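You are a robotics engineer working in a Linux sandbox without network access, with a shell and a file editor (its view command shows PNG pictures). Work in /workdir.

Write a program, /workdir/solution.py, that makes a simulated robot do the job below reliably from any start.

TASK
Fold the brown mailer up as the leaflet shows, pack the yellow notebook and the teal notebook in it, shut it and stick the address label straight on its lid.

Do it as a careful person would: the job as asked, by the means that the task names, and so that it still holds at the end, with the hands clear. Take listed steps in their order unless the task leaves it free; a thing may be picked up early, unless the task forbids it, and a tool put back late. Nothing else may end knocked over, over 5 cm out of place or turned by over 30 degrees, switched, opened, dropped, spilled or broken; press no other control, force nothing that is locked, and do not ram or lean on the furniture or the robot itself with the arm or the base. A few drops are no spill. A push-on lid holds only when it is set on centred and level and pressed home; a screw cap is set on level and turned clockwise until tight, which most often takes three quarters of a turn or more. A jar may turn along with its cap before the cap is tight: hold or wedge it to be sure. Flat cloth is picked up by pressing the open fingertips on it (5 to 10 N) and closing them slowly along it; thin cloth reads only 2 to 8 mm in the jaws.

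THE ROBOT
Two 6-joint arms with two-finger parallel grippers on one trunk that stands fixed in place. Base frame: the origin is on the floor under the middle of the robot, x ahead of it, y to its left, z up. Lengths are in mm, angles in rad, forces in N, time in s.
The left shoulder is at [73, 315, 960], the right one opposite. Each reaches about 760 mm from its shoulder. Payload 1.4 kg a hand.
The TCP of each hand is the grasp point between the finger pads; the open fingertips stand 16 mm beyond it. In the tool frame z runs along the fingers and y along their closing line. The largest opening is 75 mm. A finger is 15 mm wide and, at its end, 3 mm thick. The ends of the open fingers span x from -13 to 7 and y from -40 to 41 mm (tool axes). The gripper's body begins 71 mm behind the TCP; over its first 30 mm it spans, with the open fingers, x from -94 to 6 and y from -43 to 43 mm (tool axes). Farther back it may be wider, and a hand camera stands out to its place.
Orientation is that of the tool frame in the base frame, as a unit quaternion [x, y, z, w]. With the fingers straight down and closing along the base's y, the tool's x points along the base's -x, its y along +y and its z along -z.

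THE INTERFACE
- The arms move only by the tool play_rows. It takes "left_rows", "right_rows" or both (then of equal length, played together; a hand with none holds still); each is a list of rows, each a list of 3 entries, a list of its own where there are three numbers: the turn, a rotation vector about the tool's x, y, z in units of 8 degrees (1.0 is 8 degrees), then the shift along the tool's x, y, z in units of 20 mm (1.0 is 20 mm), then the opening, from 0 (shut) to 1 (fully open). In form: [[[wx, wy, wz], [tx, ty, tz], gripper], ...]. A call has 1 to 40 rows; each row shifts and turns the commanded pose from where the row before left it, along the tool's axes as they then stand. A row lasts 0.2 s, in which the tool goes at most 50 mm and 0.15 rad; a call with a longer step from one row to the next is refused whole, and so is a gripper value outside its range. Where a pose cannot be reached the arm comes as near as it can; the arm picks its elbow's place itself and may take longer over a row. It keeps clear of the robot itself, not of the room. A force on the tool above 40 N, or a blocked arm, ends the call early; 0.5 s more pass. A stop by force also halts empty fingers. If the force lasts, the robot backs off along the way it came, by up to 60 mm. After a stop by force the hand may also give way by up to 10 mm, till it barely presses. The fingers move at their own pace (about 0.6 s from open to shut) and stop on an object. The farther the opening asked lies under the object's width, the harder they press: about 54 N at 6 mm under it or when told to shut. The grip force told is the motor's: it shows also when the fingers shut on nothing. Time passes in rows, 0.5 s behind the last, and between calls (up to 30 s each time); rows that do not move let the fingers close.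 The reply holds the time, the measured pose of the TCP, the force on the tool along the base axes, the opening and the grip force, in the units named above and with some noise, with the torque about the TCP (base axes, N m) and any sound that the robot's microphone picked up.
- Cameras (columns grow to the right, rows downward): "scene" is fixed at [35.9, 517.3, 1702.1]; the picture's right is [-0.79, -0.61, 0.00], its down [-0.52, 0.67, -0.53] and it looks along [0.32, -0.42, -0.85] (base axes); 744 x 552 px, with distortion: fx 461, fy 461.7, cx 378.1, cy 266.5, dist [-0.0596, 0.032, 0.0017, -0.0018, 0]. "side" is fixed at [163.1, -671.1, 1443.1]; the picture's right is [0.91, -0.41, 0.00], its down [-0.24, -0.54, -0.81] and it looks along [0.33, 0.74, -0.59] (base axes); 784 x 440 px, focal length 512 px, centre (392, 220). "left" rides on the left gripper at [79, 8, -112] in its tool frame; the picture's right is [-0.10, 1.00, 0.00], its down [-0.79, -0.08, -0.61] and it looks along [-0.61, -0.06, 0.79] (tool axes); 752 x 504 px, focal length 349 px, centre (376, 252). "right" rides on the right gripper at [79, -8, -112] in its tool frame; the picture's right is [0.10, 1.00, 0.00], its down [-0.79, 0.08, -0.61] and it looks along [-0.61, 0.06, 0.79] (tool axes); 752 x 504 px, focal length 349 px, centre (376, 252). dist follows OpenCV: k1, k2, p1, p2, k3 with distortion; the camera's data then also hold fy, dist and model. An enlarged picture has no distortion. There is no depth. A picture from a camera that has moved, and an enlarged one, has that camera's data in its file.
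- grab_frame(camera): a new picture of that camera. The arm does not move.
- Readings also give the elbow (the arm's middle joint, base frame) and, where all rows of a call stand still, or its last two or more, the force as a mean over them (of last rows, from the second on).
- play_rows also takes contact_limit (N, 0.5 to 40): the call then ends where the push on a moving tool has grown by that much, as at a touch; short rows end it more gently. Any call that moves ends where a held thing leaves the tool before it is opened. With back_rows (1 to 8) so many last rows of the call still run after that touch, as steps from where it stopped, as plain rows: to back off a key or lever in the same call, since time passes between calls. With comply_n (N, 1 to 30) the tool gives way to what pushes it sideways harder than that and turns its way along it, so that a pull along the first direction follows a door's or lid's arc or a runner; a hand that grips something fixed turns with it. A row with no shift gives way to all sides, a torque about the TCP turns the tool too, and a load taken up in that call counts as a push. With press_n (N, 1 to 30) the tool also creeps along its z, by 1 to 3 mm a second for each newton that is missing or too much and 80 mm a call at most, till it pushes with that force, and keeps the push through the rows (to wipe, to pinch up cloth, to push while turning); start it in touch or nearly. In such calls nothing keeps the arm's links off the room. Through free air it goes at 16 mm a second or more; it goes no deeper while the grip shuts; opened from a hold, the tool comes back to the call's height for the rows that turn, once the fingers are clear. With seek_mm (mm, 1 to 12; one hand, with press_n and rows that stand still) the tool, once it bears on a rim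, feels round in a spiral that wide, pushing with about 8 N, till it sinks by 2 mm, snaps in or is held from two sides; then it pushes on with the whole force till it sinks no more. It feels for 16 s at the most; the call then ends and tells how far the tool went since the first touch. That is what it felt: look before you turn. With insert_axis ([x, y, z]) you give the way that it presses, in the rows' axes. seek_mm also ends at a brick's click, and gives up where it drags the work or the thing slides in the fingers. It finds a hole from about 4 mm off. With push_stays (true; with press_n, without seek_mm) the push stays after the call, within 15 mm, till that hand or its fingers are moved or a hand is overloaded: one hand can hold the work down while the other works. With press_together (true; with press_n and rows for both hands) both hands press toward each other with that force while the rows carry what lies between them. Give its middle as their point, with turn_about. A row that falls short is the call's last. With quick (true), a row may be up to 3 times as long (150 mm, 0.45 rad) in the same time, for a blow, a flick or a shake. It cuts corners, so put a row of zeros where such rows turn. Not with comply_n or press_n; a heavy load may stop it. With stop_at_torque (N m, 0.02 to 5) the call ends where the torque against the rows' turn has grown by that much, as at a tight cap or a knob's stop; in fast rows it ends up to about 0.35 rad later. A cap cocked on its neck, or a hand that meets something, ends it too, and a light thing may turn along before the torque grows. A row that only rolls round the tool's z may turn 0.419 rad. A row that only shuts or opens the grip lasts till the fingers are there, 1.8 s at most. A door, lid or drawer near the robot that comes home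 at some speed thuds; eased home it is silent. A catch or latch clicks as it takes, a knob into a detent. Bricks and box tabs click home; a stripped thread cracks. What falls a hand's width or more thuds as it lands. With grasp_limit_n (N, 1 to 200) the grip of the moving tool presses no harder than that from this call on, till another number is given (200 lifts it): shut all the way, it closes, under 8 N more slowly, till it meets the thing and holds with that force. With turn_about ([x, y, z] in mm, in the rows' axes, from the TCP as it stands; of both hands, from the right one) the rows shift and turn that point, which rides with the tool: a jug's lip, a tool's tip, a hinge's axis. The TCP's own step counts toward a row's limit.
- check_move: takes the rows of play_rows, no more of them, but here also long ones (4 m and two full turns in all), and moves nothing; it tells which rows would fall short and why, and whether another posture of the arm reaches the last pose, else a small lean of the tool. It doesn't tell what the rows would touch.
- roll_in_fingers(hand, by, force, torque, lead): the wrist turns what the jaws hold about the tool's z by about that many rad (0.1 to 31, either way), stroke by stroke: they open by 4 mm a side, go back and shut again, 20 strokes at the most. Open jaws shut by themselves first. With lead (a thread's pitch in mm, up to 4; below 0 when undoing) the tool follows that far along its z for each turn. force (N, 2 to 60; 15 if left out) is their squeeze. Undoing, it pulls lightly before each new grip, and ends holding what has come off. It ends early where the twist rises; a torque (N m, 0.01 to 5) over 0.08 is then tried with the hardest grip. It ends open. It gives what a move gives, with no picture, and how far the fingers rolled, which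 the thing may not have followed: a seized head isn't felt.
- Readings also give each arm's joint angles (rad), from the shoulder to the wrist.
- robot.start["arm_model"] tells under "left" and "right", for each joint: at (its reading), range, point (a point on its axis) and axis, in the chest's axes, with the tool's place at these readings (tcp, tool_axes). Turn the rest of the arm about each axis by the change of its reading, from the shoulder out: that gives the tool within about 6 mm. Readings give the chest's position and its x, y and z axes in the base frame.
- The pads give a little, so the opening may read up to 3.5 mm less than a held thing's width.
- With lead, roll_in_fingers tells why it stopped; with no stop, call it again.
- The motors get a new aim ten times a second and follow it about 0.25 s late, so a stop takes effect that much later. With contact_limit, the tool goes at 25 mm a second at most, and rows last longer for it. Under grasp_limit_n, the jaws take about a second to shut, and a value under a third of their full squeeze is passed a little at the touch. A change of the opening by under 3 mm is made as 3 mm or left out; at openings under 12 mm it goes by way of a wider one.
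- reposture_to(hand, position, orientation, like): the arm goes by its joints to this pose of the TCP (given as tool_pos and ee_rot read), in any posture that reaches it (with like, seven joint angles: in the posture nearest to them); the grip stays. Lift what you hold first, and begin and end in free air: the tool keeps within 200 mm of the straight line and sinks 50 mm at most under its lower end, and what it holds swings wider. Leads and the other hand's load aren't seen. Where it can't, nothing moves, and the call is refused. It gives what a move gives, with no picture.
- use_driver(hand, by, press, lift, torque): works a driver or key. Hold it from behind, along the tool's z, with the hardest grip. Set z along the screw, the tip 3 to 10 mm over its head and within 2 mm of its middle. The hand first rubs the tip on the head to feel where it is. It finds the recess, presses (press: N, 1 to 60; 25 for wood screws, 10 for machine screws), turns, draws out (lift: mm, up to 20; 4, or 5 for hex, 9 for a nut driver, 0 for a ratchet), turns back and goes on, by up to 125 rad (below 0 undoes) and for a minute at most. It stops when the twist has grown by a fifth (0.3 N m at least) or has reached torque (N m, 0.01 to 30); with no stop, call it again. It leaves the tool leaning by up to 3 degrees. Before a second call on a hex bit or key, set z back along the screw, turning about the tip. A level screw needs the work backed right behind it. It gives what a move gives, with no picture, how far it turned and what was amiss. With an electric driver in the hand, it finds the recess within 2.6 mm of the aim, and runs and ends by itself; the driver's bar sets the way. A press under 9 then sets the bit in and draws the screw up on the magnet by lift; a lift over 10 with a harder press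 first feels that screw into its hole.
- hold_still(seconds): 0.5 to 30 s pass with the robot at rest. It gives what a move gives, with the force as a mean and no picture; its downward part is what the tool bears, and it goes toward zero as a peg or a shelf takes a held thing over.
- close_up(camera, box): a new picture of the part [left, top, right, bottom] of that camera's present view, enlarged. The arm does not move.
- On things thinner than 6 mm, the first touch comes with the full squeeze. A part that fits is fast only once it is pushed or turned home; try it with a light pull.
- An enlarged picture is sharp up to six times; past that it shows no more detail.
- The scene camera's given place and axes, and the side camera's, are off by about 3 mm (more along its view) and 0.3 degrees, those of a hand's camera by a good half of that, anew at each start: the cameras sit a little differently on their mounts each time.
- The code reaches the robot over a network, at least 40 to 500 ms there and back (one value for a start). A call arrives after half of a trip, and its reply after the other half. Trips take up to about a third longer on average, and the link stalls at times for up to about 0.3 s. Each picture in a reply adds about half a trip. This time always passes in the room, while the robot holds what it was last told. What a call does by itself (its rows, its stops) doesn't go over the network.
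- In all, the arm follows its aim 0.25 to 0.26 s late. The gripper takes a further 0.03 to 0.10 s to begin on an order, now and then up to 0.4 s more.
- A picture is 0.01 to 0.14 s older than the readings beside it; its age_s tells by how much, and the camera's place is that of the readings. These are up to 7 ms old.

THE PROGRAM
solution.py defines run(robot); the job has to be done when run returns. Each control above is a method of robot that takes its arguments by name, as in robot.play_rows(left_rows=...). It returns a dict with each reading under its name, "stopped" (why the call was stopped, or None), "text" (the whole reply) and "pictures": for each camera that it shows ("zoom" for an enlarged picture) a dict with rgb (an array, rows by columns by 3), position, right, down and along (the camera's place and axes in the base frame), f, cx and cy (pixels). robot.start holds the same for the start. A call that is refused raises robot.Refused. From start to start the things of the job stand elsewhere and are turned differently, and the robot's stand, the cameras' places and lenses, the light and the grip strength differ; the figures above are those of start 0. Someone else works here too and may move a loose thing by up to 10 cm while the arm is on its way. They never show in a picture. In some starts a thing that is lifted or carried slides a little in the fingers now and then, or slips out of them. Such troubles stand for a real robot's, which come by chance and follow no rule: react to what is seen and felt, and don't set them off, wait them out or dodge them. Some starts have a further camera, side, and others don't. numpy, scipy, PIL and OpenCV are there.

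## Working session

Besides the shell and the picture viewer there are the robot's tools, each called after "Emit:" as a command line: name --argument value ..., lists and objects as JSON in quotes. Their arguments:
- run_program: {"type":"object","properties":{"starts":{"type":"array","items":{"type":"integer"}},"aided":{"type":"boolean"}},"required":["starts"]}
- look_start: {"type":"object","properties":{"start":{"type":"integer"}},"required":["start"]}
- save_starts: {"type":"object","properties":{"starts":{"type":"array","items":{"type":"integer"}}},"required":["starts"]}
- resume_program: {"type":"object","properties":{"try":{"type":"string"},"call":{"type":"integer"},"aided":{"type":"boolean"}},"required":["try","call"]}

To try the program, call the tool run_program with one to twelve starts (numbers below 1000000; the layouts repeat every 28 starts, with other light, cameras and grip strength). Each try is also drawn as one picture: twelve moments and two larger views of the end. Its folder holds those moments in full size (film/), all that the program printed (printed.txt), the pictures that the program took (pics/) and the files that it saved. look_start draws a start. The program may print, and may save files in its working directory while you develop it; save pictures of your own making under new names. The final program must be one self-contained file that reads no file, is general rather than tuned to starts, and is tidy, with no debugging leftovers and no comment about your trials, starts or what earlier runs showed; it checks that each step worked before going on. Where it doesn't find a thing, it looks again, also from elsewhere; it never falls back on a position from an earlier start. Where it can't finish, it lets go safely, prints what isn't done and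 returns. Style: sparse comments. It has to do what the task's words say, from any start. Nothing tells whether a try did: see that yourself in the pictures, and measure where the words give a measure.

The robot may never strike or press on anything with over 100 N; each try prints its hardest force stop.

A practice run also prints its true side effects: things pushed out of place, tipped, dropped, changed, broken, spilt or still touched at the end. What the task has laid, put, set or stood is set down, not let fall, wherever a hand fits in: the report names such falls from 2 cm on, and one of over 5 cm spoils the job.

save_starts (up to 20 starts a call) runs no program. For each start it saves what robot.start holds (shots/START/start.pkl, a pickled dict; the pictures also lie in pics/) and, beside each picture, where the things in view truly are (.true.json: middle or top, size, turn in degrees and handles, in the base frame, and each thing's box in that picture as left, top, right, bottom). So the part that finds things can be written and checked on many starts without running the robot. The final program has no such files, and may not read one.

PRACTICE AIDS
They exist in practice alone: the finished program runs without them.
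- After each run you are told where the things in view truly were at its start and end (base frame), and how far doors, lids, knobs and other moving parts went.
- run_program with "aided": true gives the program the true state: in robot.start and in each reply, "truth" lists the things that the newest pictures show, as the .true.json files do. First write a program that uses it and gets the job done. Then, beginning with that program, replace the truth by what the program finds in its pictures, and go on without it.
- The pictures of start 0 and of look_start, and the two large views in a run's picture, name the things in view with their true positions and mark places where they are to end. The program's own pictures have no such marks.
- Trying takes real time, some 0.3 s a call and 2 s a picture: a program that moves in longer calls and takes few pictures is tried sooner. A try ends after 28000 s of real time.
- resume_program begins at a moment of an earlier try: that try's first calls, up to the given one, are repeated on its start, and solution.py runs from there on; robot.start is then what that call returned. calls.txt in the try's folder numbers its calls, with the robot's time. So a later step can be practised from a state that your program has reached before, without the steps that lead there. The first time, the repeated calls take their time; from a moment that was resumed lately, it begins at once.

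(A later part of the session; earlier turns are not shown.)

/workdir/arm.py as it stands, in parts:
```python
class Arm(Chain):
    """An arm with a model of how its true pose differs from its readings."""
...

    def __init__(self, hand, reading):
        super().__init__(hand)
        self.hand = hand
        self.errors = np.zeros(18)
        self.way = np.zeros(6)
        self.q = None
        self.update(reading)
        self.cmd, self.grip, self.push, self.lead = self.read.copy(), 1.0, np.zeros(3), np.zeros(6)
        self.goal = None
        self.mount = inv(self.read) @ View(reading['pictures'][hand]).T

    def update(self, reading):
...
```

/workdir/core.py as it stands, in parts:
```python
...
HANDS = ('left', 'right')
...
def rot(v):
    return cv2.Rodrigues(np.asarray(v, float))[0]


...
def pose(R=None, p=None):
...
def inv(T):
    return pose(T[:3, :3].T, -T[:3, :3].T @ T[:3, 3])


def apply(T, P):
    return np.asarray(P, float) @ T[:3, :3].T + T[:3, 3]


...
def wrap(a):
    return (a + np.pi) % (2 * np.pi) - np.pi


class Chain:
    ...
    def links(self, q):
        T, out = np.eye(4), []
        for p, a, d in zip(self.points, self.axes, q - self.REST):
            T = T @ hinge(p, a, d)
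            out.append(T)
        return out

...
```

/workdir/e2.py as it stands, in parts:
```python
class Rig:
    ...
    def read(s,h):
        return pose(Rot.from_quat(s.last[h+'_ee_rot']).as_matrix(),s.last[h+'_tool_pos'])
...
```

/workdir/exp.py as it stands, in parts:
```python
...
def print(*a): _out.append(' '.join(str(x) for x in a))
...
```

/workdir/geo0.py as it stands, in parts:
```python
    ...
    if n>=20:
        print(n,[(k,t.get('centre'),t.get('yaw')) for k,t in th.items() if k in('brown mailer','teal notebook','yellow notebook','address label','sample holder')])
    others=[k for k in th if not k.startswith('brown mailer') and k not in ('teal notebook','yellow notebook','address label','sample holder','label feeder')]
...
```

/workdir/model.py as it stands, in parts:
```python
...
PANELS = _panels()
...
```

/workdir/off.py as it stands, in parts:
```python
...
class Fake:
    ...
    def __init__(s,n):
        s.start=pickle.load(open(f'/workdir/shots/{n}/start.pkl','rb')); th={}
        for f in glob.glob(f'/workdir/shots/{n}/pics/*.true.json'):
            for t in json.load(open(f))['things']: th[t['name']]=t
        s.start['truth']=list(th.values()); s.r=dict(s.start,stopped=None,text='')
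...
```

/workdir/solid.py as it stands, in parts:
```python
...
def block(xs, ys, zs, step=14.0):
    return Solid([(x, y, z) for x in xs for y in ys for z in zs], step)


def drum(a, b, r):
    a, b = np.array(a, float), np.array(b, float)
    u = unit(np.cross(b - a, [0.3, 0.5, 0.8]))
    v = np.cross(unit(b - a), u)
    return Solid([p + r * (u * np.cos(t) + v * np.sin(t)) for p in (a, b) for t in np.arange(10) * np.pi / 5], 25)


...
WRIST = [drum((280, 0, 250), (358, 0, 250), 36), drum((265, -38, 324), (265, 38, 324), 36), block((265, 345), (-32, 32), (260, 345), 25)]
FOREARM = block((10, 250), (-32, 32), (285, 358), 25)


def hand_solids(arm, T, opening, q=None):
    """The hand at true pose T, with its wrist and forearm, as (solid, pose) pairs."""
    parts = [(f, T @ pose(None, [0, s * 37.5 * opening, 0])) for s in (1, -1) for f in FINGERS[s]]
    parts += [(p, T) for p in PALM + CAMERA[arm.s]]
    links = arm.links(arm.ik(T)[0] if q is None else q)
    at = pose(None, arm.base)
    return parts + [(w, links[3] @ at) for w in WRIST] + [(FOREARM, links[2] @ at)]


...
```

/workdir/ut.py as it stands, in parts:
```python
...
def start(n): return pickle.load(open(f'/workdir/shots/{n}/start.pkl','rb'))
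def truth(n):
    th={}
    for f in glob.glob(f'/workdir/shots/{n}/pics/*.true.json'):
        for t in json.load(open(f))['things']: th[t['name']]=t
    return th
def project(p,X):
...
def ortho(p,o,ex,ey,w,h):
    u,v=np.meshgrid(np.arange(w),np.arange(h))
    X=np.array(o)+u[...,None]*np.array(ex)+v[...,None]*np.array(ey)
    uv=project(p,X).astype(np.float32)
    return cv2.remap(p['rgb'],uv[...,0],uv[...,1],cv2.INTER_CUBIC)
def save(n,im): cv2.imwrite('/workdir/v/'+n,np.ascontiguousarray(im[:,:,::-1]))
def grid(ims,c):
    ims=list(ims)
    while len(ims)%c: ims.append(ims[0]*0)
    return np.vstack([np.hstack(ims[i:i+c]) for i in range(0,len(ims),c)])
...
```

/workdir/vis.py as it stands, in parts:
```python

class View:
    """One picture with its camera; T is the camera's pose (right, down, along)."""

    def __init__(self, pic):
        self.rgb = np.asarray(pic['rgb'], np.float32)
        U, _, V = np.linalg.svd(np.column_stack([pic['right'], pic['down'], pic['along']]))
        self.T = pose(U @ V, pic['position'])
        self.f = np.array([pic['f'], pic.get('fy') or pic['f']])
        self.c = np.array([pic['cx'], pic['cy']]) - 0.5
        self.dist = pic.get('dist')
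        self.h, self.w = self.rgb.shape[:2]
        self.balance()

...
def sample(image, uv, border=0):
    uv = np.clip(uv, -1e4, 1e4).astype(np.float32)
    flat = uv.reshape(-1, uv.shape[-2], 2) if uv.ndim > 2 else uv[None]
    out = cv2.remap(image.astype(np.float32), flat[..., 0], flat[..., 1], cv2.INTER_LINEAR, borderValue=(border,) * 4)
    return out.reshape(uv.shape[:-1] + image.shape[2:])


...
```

```bash
cd /workdir && for f in exp.py off.py mk.sh n.sh dev.py ut.py show.py cal22.py e10.py e2.py t2.py t6.py; do echo "#### $f"; cat $f; done
```

```text
#### exp.py
_out=[]
def print(*a): _out.append(' '.join(str(x) for x in a))
def run(robot):
    robot=Log(robot)
    try: body(robot)
    finally:
        robot.dump(); open('notes.txt','w').write('\n'.join(_out)+'\n')
def setup(robot):
    rig=Rig(robot)
    for h in HANDS: rig[h].errors=np.array(CAL[h])
    return rig
def zoom(robot,cam,P,half,pics):
    v=View(pics[cam]); u=v.project(P); k=half*v.f[0]/np.linalg.norm(P-v.T[:3,3])
    return robot.close_up(camera=cam,box=[int(max(0,u[0]-k*1.3)),int(max(0,u[1]-k)),int(min(v.w,u[0]+k*1.3)),int(min(v.h,u[1]+k))])
SHORT={'front wall':'front','back wall':'back','lid':'lid','tuck flap':'tuck'}
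for _s,_t in (('right','R'),('left','L')):
    SHORT.update({_s+' '+a:b+_t for a,b in (('front ear','fear'),('back ear','bear'),('outer wall','outer'),('wall top','top'),('inner wall','inner'),('lid wing','wing'))})
def tru(reply):
    B=None; A={}
    for t in reply.get('truth',[]):
        if t['name']=='brown mailer': B=(t['centre'],t['yaw'],t['tilt'])
        elif t['name'][13:] in SHORT: A[SHORT[t['name'][13:]]]=t['now']
    return B,A
def say(rig,tag,hand=None,r=None):
    B,A=tru(r or rig.reply); s=f"{tag} t={rig.reply['t']:.0f} B={B and [int(v) for v in [*B[0],*B[1:]]]} "+' '.join(f'{k}={v:.0f}' for k,v in A.items() if abs(v)>.9)
    for h in ([hand] if isinstance(hand,str) else hand or []):
        a=rig[h]; s+=f" |{h[0]} err={(a.true()-a.goal)[:3,3] if a.goal is not None else None} F={felt(a)} w={a.width:.0f}"
    if rig.reply['stopped']: s+=' STOP '+str(rig.reply['stopped'])
    if 'sound' in rig.reply['text']: s+=' '+str([l for l in rig.reply['text'].split('\n') if 'sound' in l])
    print(s)
def at(R,p,tip=(0,0,16)): return pose(R,np.asarray(p,float)-R@np.asarray(tip,float))
def lean(d,deg): return -Z*np.cos(np.radians(deg))+unit(d)*np.sin(np.radians(deg))
def truB(rig):
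    c,yaw,_=tru(rig.reply)[0]; return pose(rot(Z*np.radians(yaw)),[c[0],c[1],761.5])
def rest_on(R,p,g,tip=(0,0,16),z=-1.5):
    T=at(R,p,tip); low=lowest([(f,T@pose(None,[0,s*37.5*g,0])) for s in (1,-1) for f in FINGERS[s]])
    return pose(None,Z*(z-low))@T
up=lambda d:pose(None,d*Z)
def felt(a):
    """force the tip exerts, from joint deflection"""
    links=a.links(a.q); tip=apply(links[-1]@a.tool,TIP)
    J=np.array([np.cross(T[:3,:3]@ax,tip-apply(T,p))/1000 for T,ax,p in zip(links,a.axes,a.points)])
    tau=a.STIFF*(a.ik(a.cmd)[0]-a.q-a.DRAG*a.way); w=1/(a.STIFF*a.DRAG)
    return np.linalg.lstsq(J*w[:,None],tau*w,rcond=None)[0]
def tool(az,tilt,roll):
    """lean toward azimuth az (deg) by tilt; roll = azimuth of tool x before leaning"""
    a,t,r=np.radians([az,tilt,roll]); return rot(t*np.array([np.sin(a),-np.cos(a),0]))@aim(-Z,[np.cos(r),np.sin(r),0])
#### off.py
import pickle,sys,json,glob
src=''.join(open('/workdir/'+f).read() for f in 'core.py model.py vis.py arm.py solid.py cal22.py dev.py exp.py'.split())
exec(src); del print
class Fake:
    Refused=Exception
    def __init__(s,n):
        s.start=pickle.load(open(f'/workdir/shots/{n}/start.pkl','rb')); th={}
        for f in glob.glob(f'/workdir/shots/{n}/pics/*.true.json'):
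            for t in json.load(open(f))['things']: th[t['name']]=t
        s.start['truth']=list(th.values()); s.r=dict(s.start,stopped=None,text='')
    def play_rows(s,**k):
        r=s.r=dict(s.r)
        for h in HANDS:
            T=s.__dict__.setdefault('T'+h,pose(Rot.from_quat(r[h+'_ee_rot']).as_matrix(),r[h+'_tool_pos']))
            for w,t,g in k.get(h+'_rows',[]):
                if np.linalg.norm(t)*20>50.01 or np.linalg.norm(w)*np.radians(8)>.1501: print('  !! ROW TOO LONG',h)
                T=T@pose(rot(np.radians(8)*np.array(w)),20*np.array(t)); r[h+'_gripper_width']=75*g
            s.__dict__['T'+h]=T; r[h+'_tool_pos']=T[:3,3]; r[h+'_ee_rot']=Rot.from_matrix(T[:3,:3]).as_quat()
        r['t']+=.7+.2*len(k.get('left_rows') or k.get('right_rows')); return r
    def hold_still(s,**k): return s.r
    def close_up(s,**k): return s.r
    def grab_frame(s,**k): return s.r
_drive=Rig.drive
def drive(rig,plans,*a,**k):
    worst={}; pl=rig.__dict__.setdefault('pl',{h:(rig[h].q,1) for h in HANDS})
    for i in range(len(next(iter(plans.values())))):
        for h in plans: pl[h]=plans[h][i][:2]
        Ts={h:rig[h].true(pl[h][0]+rig[h].sag(pl[h][0])) for h in HANDS}
        S={h:hand_solids(rig[h],Ts[h],pl[h][1],pl[h][0]) for h in HANDS}
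        v={'hands':(gap(S['left'],S['right']),10)}
        for h in plans: v.update({h+' stand':(gap(S[h],STAND),10),h+' table':(lowest(S[h])-760,-.5),h+' slack':(100*rig[h].slack(Ts[h]),8)})
        for n,(x,lim) in v.items():
            if x<lim: worst[n]=round(float(min(x,worst.get(n,99))),1)
    if worst: print('  !!',worst)
    return _drive(rig,plans,*a,**k)
Rig.drive=drive
def search(f,lo,hi,n=300,seed=0,top=3):
    rng=np.random.default_rng(seed); lo,hi=np.array(lo,float),np.array(hi,float)
    P=[(f(x),x) for x in lo+(hi-lo)*rng.random((n,len(lo)))]; P.sort(key=lambda t:-t[0]); out=[]
    for s,x in P[:top]:
        for k in range(n//3):
            y=np.clip(x+(hi-lo)*rng.normal(size=len(x))*.12*(1-k/(n/2.6)),lo,hi); t=f(y)
            if t>s: s,x=t,y
        out.append((s,x)); print(round(float(s),1),np.round(x))
    return max(out,key=lambda t:t[0])[1]
if __name__=='__main__' and len(sys.argv)>1:
    exec(open(sys.argv[1]).read()); say=lambda rig,tag,*a:print(tag)
    body(Fake(int(sys.argv[2]) if len(sys.argv)>2 else 22))
#### mk.sh
cat core.py model.py vis.py arm.py solid.py cal22.py dev.py exp.py $@ > solution.py
#### n.sh
cat $(ls -d /workdir/runs/* | tail -1)/notes.txt
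#### dev.py
import pickle, time
class Log:
    def __init__(s,robot):
        s.r=robot; s.start=robot.start; s.Refused=robot.Refused; s.log=[('start',{},s.strip(robot.start))]
    def strip(s,r):
        d={k:v for k,v in r.items() if k!='pictures'}
        d['pictures']={c:{k:v for k,v in p.items() if k!='rgb'} for c,p in r.get('pictures',{}).items()}
        return d
    def __getattr__(s,n):
        f=getattr(s.r,n)
        def g(**k):
            r=f(**k); s.log.append((n,k,s.strip(r))); return r
        return g
    def dump(s): pickle.dump(s.log,open('log.pkl','wb'))
#### ut.py
import json,glob,pickle,numpy as np,cv2
np.set_printoptions(precision=1,suppress=True,linewidth=200)
def loadpic(path):
    p=json.load(open(path[:-4]+'.json'))
    p={k:(np.array(v,float) if isinstance(v,list) else v) for k,v in p.items()}
    p['rgb']=cv2.imread(path)[:,:,::-1].copy()
    return p
def start(n): return pickle.load(open(f'/workdir/shots/{n}/start.pkl','rb'))
def truth(n):
    th={}
    for f in glob.glob(f'/workdir/shots/{n}/pics/*.true.json'):
        for t in json.load(open(f))['things']: th[t['name']]=t
    return th
def project(p,X):
    X=np.asarray(X,float)-p['position']
    z=X@p['along']; x=X@p['right']/z; y=X@p['down']/z
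    if 'dist' in p:
        k1,k2,p1,p2,k3=p['dist']; r2=x*x+y*y; g=1+k1*r2+k2*r2*r2+k3*r2**3
        x,y=x*g+2*p1*x*y+p2*(r2+2*x*x), y*g+p1*(r2+2*y*y)+2*p2*x*y
    uv=np.stack([p['f']*x+p['cx'],p.get('fy',p['f'])*y+p['cy']],-1)
    uv[z<=0]=-1e4
    return uv
def ortho(p,o,ex,ey,w,h):
    u,v=np.meshgrid(np.arange(w),np.arange(h))
    X=np.array(o)+u[...,None]*np.array(ex)+v[...,None]*np.array(ey)
    uv=project(p,X).astype(np.float32)
    return cv2.remap(p['rgb'],uv[...,0],uv[...,1],cv2.INTER_CUBIC)
def save(n,im): cv2.imwrite('/workdir/v/'+n,np.ascontiguousarray(im[:,:,::-1]))
def grid(ims,c):
    ims=list(ims)
    while len(ims)%c: ims.append(ims[0]*0)
    return np.vstack([np.hstack(ims[i:i+c]) for i in range(0,len(ims),c)])
def plot(xs,ys,cols=None,title='',size=(330,250),line=False):
    im=np.full((size[1],size[0],3),255,np.uint8); xs=np.asarray(xs,float); ys=np.asarray(ys,float)
    x0,x1,y0,y1=xs.min(),xs.max()+1e-9,ys.min(),ys.max()+1e-9
    pts=np.c_[45+(xs-x0)/(x1-x0)*(size[0]-55),size[1]-25-(ys-y0)/(y1-y0)*(size[1]-50)].astype(int)
    for i,p in enumerate(pts): cv2.circle(im,p,3,(0,0,0) if cols is None else ((255,0,0) if cols[i]>0 else (0,0,255)),-1)
    if line: cv2.polylines(im,[pts],False,(100,100,100))
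    for t,p in ((title,(60,14)),('%.2f'%y1,(0,28)),('%.2f'%y0,(0,size[1]-22)),('%.2f'%x0,(40,size[1]-5)),('%.2f'%x1,(size[0]-45,size[1]-5))): cv2.putText(im,t,p,0,.45,(0,0,0))
    return im
#### show.py
import sys,glob,cv2,numpy as np
from ut import grid
run=sorted(glob.glob('/workdir/runs/%s*'%(sys.argv[1] if sys.argv[1]!='l' else '')))[-1]
fs=[f for f in sorted(glob.glob(run+'/pics/*.png')) if '/000_' not in f]
if len(sys.argv)>2: fs=eval('fs['+sys.argv[2]+']') if ':' in sys.argv[2] else [fs[int(i)] for i in sys.argv[2].split(',')]
c=int(sys.argv[3]) if len(sys.argv)>3 else 3
W=int(sys.argv[4]) if len(sys.argv)>4 else 560
ims=[]
for f in fs:
    im=cv2.imread(f); im=(255*(im/255)**.75).astype(np.uint8); k=min(W/im.shape[1],W*.74/im.shape[0]); im=cv2.resize(im,None,fx=k,fy=k,interpolation=cv2.INTER_AREA)
    o=np.zeros((int(W*.74)+1,W+1,3),np.uint8); o[:im.shape[0],:im.shape[1]]=im; cv2.putText(o,f.split('/')[-1][:-4],(5,18),0,.6,(0,0,255),2); ims.append(o)
cv2.imwrite('/workdir/v/a.jpg',grid(ims,c)); print(run,len(fs))
#### cal22.py
CAL={'left': [-0.00087, -0.00402, 0.00624, 0.02598, 0.01965, 0.01525, 0.00655, -0.02151, 0.0, 6.85918, -3.58934, -2.43368, -0.00184, 9e-05, 0.00011, -0.37142, 2.11545, 0.11157], 'right': [0.01594, -0.00959, -0.00183, -0.05051, 0.04057, 0.04631, 0.00183, -0.00999, 0.0, -9.17433, 0.40168, 0.49329, -0.00017, 0.00061, -1e-05, 2.61806, 0.68982, -2.04773]}
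#### e10.py
def body(robot):
    rig=setup(robot); pics=robot.start['pictures']
    B=truB(rig)
    def shot():
        return zoom(robot,'scene',apply(B,[120,-40,10]),100,pics)
    RL=tool(30,25,-90)
    R=aim(lean(-X,3),-Y); tip=(0,-37.5,16)
    for name,y,x0,L,hx in (('outerR',0,199.2,101,-30),('fearR',-82,153.5,58.5,-50)):
      B=truB(rig); L0=B@rest_on(RL,[hx,y,0],0,z=1.5)
      rig.swing({'right':(B@at(R,[x0+10,y,60],tip),1),'left':(up(60)@L0,0)})
      rig.go('left',up(6)@L0,(L0,0,[0,0,-14]),step=12,rest=1); say(rig,'hold','left')
      for N,top,step in ((3,10,6),(3,20,10),(3,40,12)):
        B=truB(rig); ex=B[:3,0]
        if tru(rig.reply)[1].get(name,0)>8: break
        P0=B@rest_on(R,[x0+4,y,0],1,tip); P1=B@rest_on(R,[x0,y,0],1,tip)
        rig.go('right',(up(10)@P0,1,[0,0,0]),(P0,1,[0,0,-1]),step=6,rest=1); say(rig,'down','right')
        rig.go('right',(P1,1,-ex*(N+2)-Z*2),step=3); say(rig,'push','right')
        st=[]
        for a in np.radians(np.linspace(0,top,3)[1:]):
            d=ex*np.cos(a)+Z*np.sin(a); n=-ex*np.sin(a)+Z*np.cos(a)
            st.append((pose(None,L*(d-ex))@P1,1,-N*d+n*.5))
        rig.go('right',*st,step=step+1); say(rig,f'lift {top}','right'); shot()
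        T=rig['right'].true()
        rig.go('right',(pose(None,8*ex+2*Z)@T,1,[0,0,0]),pose(None,25*ex+2*Z)@T,rest=1); say(rig,'off','right')
      rig.take(robot.hold_still(seconds=15)); say(rig,'wait')
      rig.follow({h:[(up(60)@rig[h].true(),None,[0,0,0])] for h in HANDS})
#### e2.py
class Rig:
    def __init__(s,robot):
        s.r=robot; s.last=robot.start
        s.chain={h:Chain(h) for h in HANDS}
        s.cmd={h:s.read(h) for h in HANDS}; s.g={h:1. for h in HANDS}
    def read(s,h):
        return pose(Rot.from_quat(s.last[h+'_ee_rot']).as_matrix(),s.last[h+'_tool_pos'])
    def goq(s,h,T,g=None,v=30):
        c=s.chain[h]; q0=c.ik(s.cmd[h])[0]; q1=c.ik(T)[0]
        if g is not None: s.g[h]=g
        n=int(np.ceil(max(np.abs(q1-q0).sum()/.14,np.linalg.norm(T[:3,3]-s.cmd[h][:3,3])/v,1)))
        rows=[];A=s.cmd[h]
        for i in range(1,n+1):
            B=c.fk(q0+(q1-q0)*i/n); D=inv(A)@B; A=B
            rows.append([(rotvec(D[:3,:3])/np.radians(8)).tolist(),(D[:3,3]/20).tolist(),s.g[h]])
        rows+= [[[0,0,0],[0,0,0],s.g[h]]]*2
        for i in range(0,len(rows),40): s.last=s.r.play_rows(**{h+'_rows':rows[i:i+40]})
        s.cmd[h]=T
        D=inv(T)@s.read(h); print(h,n,s.read(h)[:3,3]-T[:3,3],np.degrees(rotvec(D[:3,:3])),s.last['stopped'])
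def run(robot):
    robot=Log(robot)
    try: body(robot)
    finally: robot.dump()
def body(robot):
    rig=Rig(robot)
    c=[t for t in robot.start['truth'] if t['name']=='brown mailer'][0]['centre']
    rng=np.random.default_rng(1)
    park={h:pose(aim(-Z,-X),[250,400*Chain(h).s,1000]) for h in HANDS}
    for h in HANDS: rig.goq(h,park[h],1)
    for h in HANDS:
        ch=rig.chain[h]; k=0
        while k<22:
            R=rot([rng.uniform(-.7,.7),rng.uniform(-.9,.4),0])@rot(Z*rng.uniform(-2,2))@aim(-Z,-X)
            look=R@unit([-.4,0,.9])
            if look[2]>-.6: continue
            tgt=np.array(c)+[rng.uniform(0,80),rng.uniform(-40,40),0]
            p=tgt-look*rng.uniform(230,340)-R@[79,0,-112]
            T=pose(R,p)
            if ch.margin(T)<.1 or p[2]<870 or p[0]>560 or abs(p[1])>200: continue
            k+=1
            rig.goq(h,T,1.0 if k%3 else 0.0)
            robot.grab_frame(camera=h)
        rig.goq(h,park[h],1)
    robot.grab_frame(camera='scene');robot.grab_frame(camera='side')
#### t2.py
for f in ('core','model','vis'): exec(open(f+'.py').read())
from ut import loadpic,save,grid,glob,pickle
import sys
run=sys.argv[1]
L=pickle.load(open(run+'/log.pkl','rb'))
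m=[t for t in L[0][2]['truth'] if t['name']=='brown mailer'][0]
B=pose(rot(Z*np.radians(m['yaw'])),[*m['centre'][:2],761.5])
ims=[];data=[]
fs=sorted(glob.glob(run+'/pics/*_[lr]*.png'))[2:]
idx=[i for i,l in enumerate(L) if l[0]=='grab_frame' and l[1]['camera'] in HANDS]
for f,i in zip(fs,idx):
    h=L[i][1]['camera']; r=L[i-1][2]
    v=View(loadpic(f))
    dark=cv2.morphologyEx(((v.light<85)&(v.warm<12)).astype(np.uint8),cv2.MORPH_OPEN,np.ones((6,6)))
    v.hidden=cv2.dilate(dark,np.ones((7,7))).astype(np.float32)
    P=apply(B,FLAT); N=FLAT_OUT@B[:3,:3].T
    T=v.T.copy()
    for reach in (40,30,20,12,8,5,3,2):
        uv=v.project(P,T); n=v.project(P+N,T)-uv; t=v.project(P+np.cross(Z,N),T)-uv
        nn=np.c_[t[:,1],-t[:,0]]; nn*=np.sign((nn*n).sum(1))[:,None]/np.linalg.norm(nn,axis=1)[:,None]
        d,ok=find_edges(v,v.warm,uv,nn,reach,6); ok&=v.inside(uv,3)
        tgt=(uv+d[:,None]*nn)[ok]
        res=lambda x:((v.project(P[ok],nudge(T,x))-tgt)*nn[ok]).sum(1)
        x,H=solve(res,np.zeros(6),[1e-4]*3+[.05]*3,(np.zeros(6),[.03]*3+[6]*3),scale=max(reach*.5,1))
        e=res(x);T=nudge(T,x)
    D=inv(v.T)@T
    Tr=pose(Rot.from_quat(r[h+'_ee_rot']).as_matrix(),r[h+'_tool_pos'])
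    print(h,ok.sum(),'%.2f'%np.std(e),np.degrees(rotvec(D[:3,:3])),D[:3,3],np.sqrt(np.diag(np.linalg.inv(H)))[3:])
    data.append(dict(h=h,Tr=Tr,C0=v.T,C=T,P=FLAT[ok],N=FLAT_OUT[ok],tgt=tgt,n=nn[ok],e=e,q=np.delete(r[h+'_joint angles'],2),B=B,g=r[h+'_gripper_width']))
    im=np.clip(v.rgb,0,255).astype(np.uint8)
    for a,b in zip(v.project(P,T),ok): cv2.circle(im,np.int32(a),1,(0,255,0) if b else (255,0,0))
    ims.append(cv2.resize(im,None,fx=.66,fy=.66,interpolation=cv2.INTER_AREA))
save('a.jpg',grid(ims[::4],4))
pickle.dump(data,open(run+'/cal.pkl','wb'))
#### t6.py
for f in ('core','model','vis','arm'): exec(open(f+'.py').read())
import pickle
from ut import start
np.set_printoptions(precision=2)
data=pickle.load(open('runs/005_start22/cal.pkl','rb')); s=start(22)
f=348.9;cc=np.array([375.5,251.5])
def proj(P,T):
    C=(P-T[:3,3])@T[:3,:3]; return C[:,:2]/C[:,2:]*f+cc
out={}
for h in HANDS:
    a=Arm(h,s); D=[d for d in data if d['h']==h]; prev=None
    a.mount=pose(np.array([[-.0995*a.s,.995,0],[-.7872,-.0787*a.s,-.6117],[-.6087,-.0609*a.s,.7911]]).T,[79.1,7.9*a.s,-112.5]); print(inv(a.mount)@Arm(h,s).mount)
    for d in D:
        q=a.ik(d['C0']@inv(a.mount))[0]; d['ql']=q+a.sag(q)-a.PLAY*(np.sign(q-prev) if prev is not None else 0); prev=q
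    res=lambda x:np.concatenate([((proj(apply(d['B'],d['P']),a.camera(d['ql'],x))-d['tgt'])*d['n']).sum(1)[::3] for d in D])
    x=np.zeros(18)
    for sc in (20,5,1): x,H=solve(res,x,a.SIGMA*1e-3,(np.zeros(18),a.SIGMA),scale=sc)
    print(np.std(res(x)),x/a.SIGMA); out[h]=np.round(x,5).tolist()
open('cal22.py','w').write('CAL='+repr(out)+'\n')
```

View /workdir/start0/pics/000_scene.png

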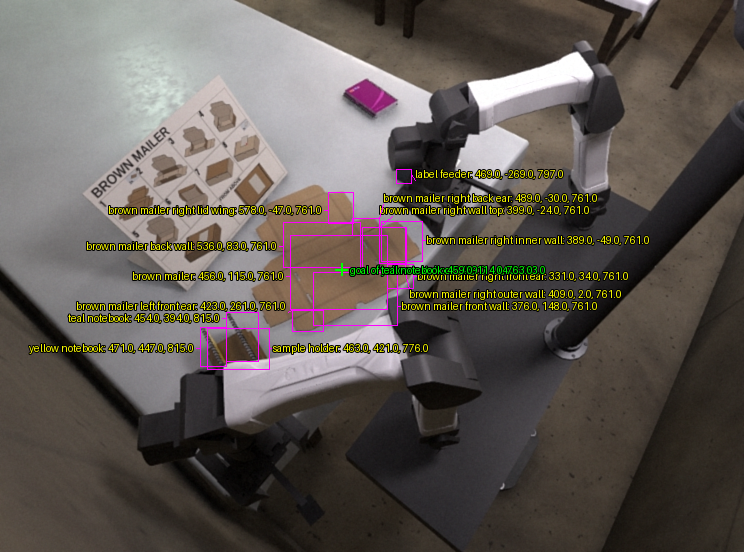

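View /workdir/start0/pics/000_side.png

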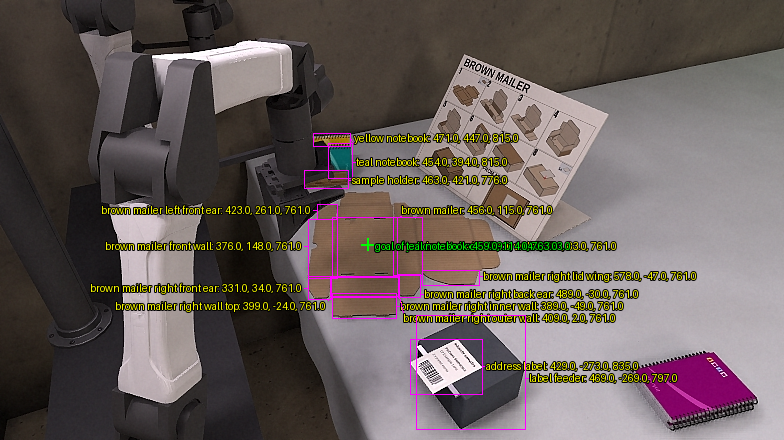

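```bash
cd /workdir && cat > t12.py <<'E'
from ut import *
ims=[]
for n in range(28):
    s=start(n); th=truth(n); P=s['pictures']
    im=ortho(P['scene'],[900,650,760],[0,-4,0],[-4,0,0],325,200).astype(float)
    im=(255*np.clip(im/np.percentile(im,97),0,1)**.7).astype(np.uint8).copy()
    f=lambda p:(int((650-p[1])/4),int((900-p[0])/4))
    for k,t in th.items():
        if k in('address label','teal notebook','yellow notebook'):
            c=t.get('centre') or t.get('top'); cv2.circle(im,f(c),3,(255,0,0) if 'lab' in k else (0,255,0),-1)
    for y in (300,-300): cv2.circle(im,f((60,y)),120,(0,0,255),1)
    cv2.drawMarker(im,f((430,0)),(255,255,0),0,8)
    cv2.putText(im,str(n),(3,18),0,.6,(255,255,0),2); ims.append(im)
save('a.jpg',grid(ims,5))
E
python t12.py; python -c "
from ut import *
for k,t in truth(22).items():
    if 'mailer ' not in k: print(t)
print(truth(22)['brown mailer front wall'])"
```

```text
{'name': 'brown mailer', 'centre': [450.0, 13.0, 761.0], 'size': [196.0, 125.0, 3.0], 'yaw': -83.0, 'tilt': 0, 'foot_top_z': [760.0, 763.0], 'box': [83, 143, 313, 279]}
{'name': 'yellow notebook', 'centre': [465.0, 356.0, 815.0], 'size': [94.0, 146.0, 7.0], 'yaw': -180.0, 'tilt': 90, 'foot_top_z': [768.0, 862.0], 'box': [522, 137, 619, 268]}
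{'name': 'teal notebook', 'centre': [451.0, 302.0, 815.0], 'size': [94.0, 146.0, 7.0], 'yaw': -180.0, 'tilt': 90, 'foot_top_z': [768.0, 862.0], 'box': [454, 127, 550, 309]}
{'name': 'address label', 'centre': [583.0, -292.0, 835.0], 'size': [60.0, 85.0, 0.0], 'yaw': -88.0, 'tilt': 0, 'foot_top_z': [834.0, 836.0], 'box': [0, 378, 20, 395]}
{'name': 'sample holder', 'centre': [458.0, 329.0, 776.0], 'size': [104.0, 120.0, 33.0], 'yaw': -105.0, 'tilt': 0, 'foot_top_z': [760.0, 793.0], 'box': [438, 135, 561, 257]}
{'name': 'brown mailer front wall', 'centre': [364.0, 3.0, 761.0], 'moves': 'turns', 'axis': [-0.12, 0.99, 0.0], 'pivot': [388.0, 6.0, 761.0], 'now': 0.0, 'shut_open': [90.0, 0.0], 'box': [50, 91, 269, 186]}
```

View /workdir/v/a.jpg

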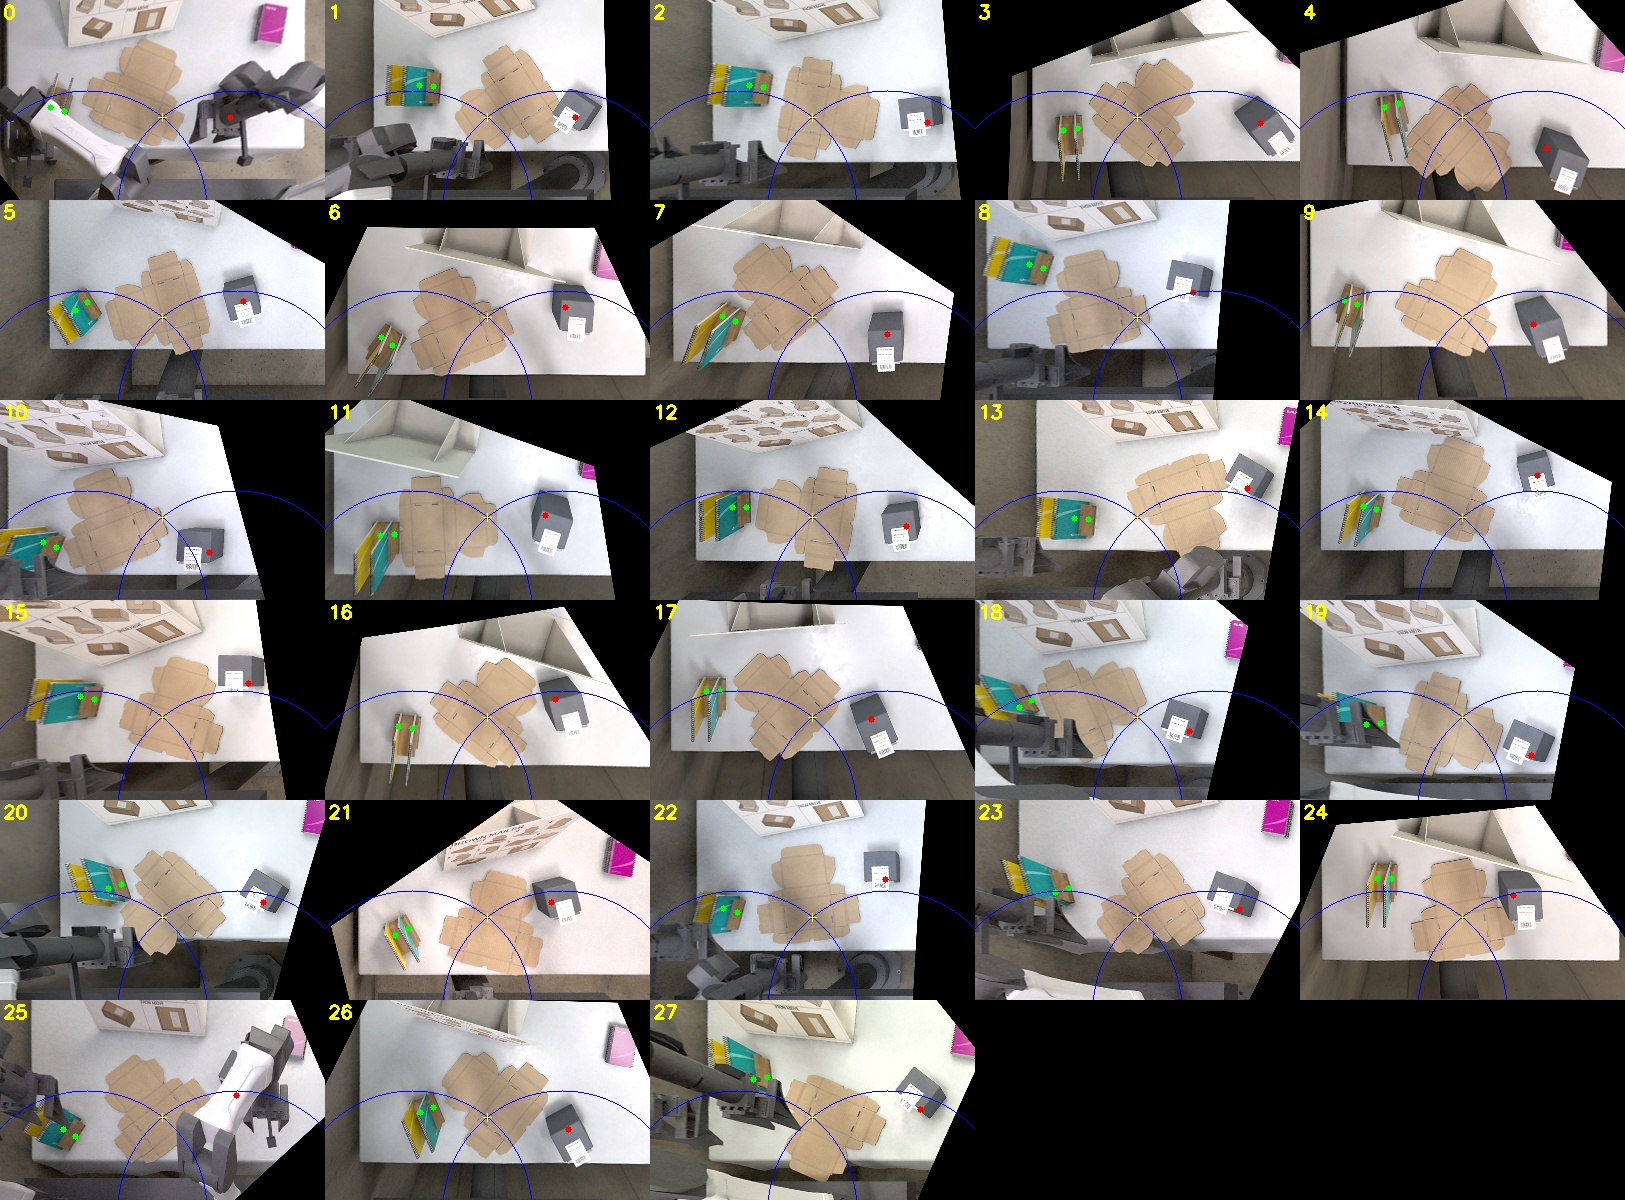

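```bash
cd /workdir
python - <<'E'
import re
s=open('arm.py').read()
s=s.replace("""        self.mount = inv(self.read) @ View(reading['pictures'][hand]).T
""","""        self.mount = inv(self.read) @ camera_pose(reading['pictures'][hand]) if mount is None else mount
""").replace("def __init__(self, hand, reading):","def __init__(self, hand, reading, mount=None):")
open('arm.py','w').write(s)
s=open('vis.py').read()
s=s.replace('''class View:
''','''def camera_pose(pic):
    U, _, V = np.linalg.svd(np.column_stack([pic['right'], pic['down'], pic['along']]))
    return pose(U @ V, pic['position'])


class View:
''',1).replace("""        U, _, V = np.linalg.svd(np.column_stack([pic['right'], pic['down'], pic['along']]))
        self.T = pose(U @ V, pic['position'])
""","""        self.T = camera_pose(pic)
""")
open('vis.py','w').write(s)
s=open('solid.py').read()
s=s.replace("""FOREARM = block((10, 250), (-32, 32), (285, 358), 25)
""","""FOREARM = block((10, 250), (-32, 32), (285, 358), 25)
UPPER_ARM = [block((-15, 55), (-35, 35), (0, 264), 40), drum((20, -52, 264), (20, 52, 264), 45), drum((20, -55, 0), (20, 55, 0), 60)]
""").replace("""    return parts + [(w, links[3] @ at) for w in WRIST] + [(FOREARM, links[2] @ at)]
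""","""    parts += [(w, links[3] @ at) for w in WRIST] + [(FOREARM, links[2] @ at)]
    return parts + [(u, links[1] @ at) for u in UPPER_ARM if whole]
""").replace("def hand_solids(arm, T, opening, q=None):","def hand_solids(arm, T, opening, q=None, whole=False):")
open('solid.py','w').write(s)
E
cat > t13.py <<'E'
exec(open('off.py').read().split("class Fake")[0])
from ut import start,truth,save,grid
import time
TABLE=760.
def flat_template(yaw,mm):
    n=int(330/mm); im=np.zeros((2*n+1,2*n+1),np.uint8)
    for *_,poly in PANELS.values():
        cv2.fillPoly(im,[np.int32(((poly@rot(Z*yaw).T)[:,:2]/mm+n)*16)],1,shift=4)
    return 2.*im.astype(np.float32)-cv2.dilate(im,cv2.getStructuringElement(2,(13,13)))
GRID=np.stack([*np.meshgrid(np.arange(-100,1100,4.),np.arange(-700,700,4.)),np.full((350,300),TABLE)],-1)
def find_blank(views):
    seen=sum(sample(np.where(v.hidden>0,0,2.*v.card-1),v.project(GRID)) for v in views).astype(np.float32)
    best=(-1e9,)
    for yaw in np.radians(np.arange(0,360,3)):
        t=flat_template(yaw,4); s=cv2.matchTemplate(seen,t,cv2.TM_CCORR)/np.abs(t).sum()
        i,j=np.unravel_index(s.argmax(),s.shape); n=len(t)//2
        if s[i,j]>best[0]: best=(s[i,j],GRID[i+n,j+n],yaw)
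    return best
def cover(v,parts,pad):
    m=np.zeros((v.h,v.w),np.uint8)
    for s,T in parts:
        P=apply(T,s.points); P=P[(P-v.T[:3,3])@v.T[:3,2]>25]
        if len(P)>2:
            C=(P-v.T[:3,3])@v.T[:3,:3]; uv=(C[:,:2]/C[:,2:])*v.f+v.c
            cv2.fillConvexPoly(m,cv2.convexHull(np.int32(uv)),1)
    return cv2.dilate(m,np.ones((2*pad+1,2*pad+1))).astype(np.float32)
ims=[]
for n in range(28):
    s=start(n); m=truth(n)['brown mailer']; A={h:Arm(h,s) for h in HANDS}; V={}
    for c,p in s['pictures'].items():
        v=V[c]=View(p); parts=[]
        for h,a in A.items():
            ps=hand_solids(a,a.read,1,whole=True); parts+=ps[:9] if c==h else ps
        v.hidden=cover(v,parts,3)
        if n in (0,13,25):
            im=np.clip(v.rgb,0,255).astype(np.uint8); im[v.card]=im[v.card]//2+[120,0,0]
            cv2.drawContours(im,cv2.findContours(v.hidden.astype(np.uint8),1,1)[0],-1,(0,255,0),1); ims.append(cv2.resize(im,(500,350),interpolation=3))
    t=time.time(); out=[]
    for cs in (list(V),[c for c in V if c not in HANDS]):
        b=find_blank([V[c] for c in cs]); out+=[round(float(b[0]),2),(b[1]-m['centre'])[:2],round(np.degrees(wrap(b[2]-np.radians(m['yaw']))))]
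    print(n,len(V),*out,round(time.time()-t,1))
save('a.jpg',grid(ims,4))
E
python t13.py
```

```text
0 4 2.52 [4. 1.] 1 1.74 [8. 5.] -2 0.7
1 4 2.82 [1. 0.] 0 1.68 [ 1. -4.] 0 0.7
2 4 2.95 [ 6. -2.] -1 1.59 [-2. -2.] 2 0.7
3 4 2.95 [2. 7.] -1 1.71 [2. 7.] -1 0.7
4 4 2.5 [4. 9.] 0 1.39 [-20.  -3.] 0 0.7
5 4 2.65 [ 3. -4.] -1 1.37 [-1. -4.] -1 0.7
6 4 2.59 [ 7. -2.] 2 1.35 [-5. -2.] -1 0.7
7 4 2.51 [ 1. -2.] 0 1.71 [-3.  2.] 0 0.7
8 4 2.58 [1. 4.] -1 1.82 [1. 0.] -1 0.7
9 4 2.09 [ 5. -3.] 0 1.44 [ 5. -3.] 0 0.7
10 4 2.95 [1. 8.] 1 1.73 [1. 4.] 1 0.7
11 4 2.39 [-3.  3.] 0 1.37 [-3.  3.] 0 0.7
12 4 2.76 [3. 6.] 0 1.56 [3. 6.] 0 0.7
13 4 2.59 [ 0. -2.] -1 1.7 [ 0. -2.] -1 0.7
14 4 2.47 [3. 5.] 1 1.61 [-1.  1.] 1 0.7
15 4 3.08 [ 0. -3.] 1 1.86 [ 0. -3.] 1 0.6
16 4 2.4 [-5.  3.] -1 1.49 [-9. -5.] -1 0.7
17 4 2.87 [-1.  4.] 0 1.7 [-5.  4.] 0 0.7
18 4 2.96 [-2. 11.] 1 1.65 [-2. 11.] 1 0.7
19 4 2.97 [-4.  1.] -1 1.81 [4. 1.] -1 0.7
20 4 2.79 [-8. -4.] 1 1.77 [-4.  0.] 1 0.7
21 4 3.2 [-4.  1.] -1 1.77 [-4.  5.] -1 0.7
22 4 2.86 [-6.  3.] -1 1.88 [-2.  3.] -1 0.7
23 4 2.86 [-1.  5.] 0 1.85 [-1.  9.] 0 0.7
24 4 3.0 [2. 4.] 2 1.79 [2. 8.] -1 0.7
25 4 2.67 [6. 5.] 1 1.65 [2. 5.] 1 0.7
26 4 2.72 [-4.  3.] 0 1.47 [-8. -1.] 0 0.7
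27 4 2.9 [ 6. -2.] 0 1.81 [6. 2.] 0 0.7
```

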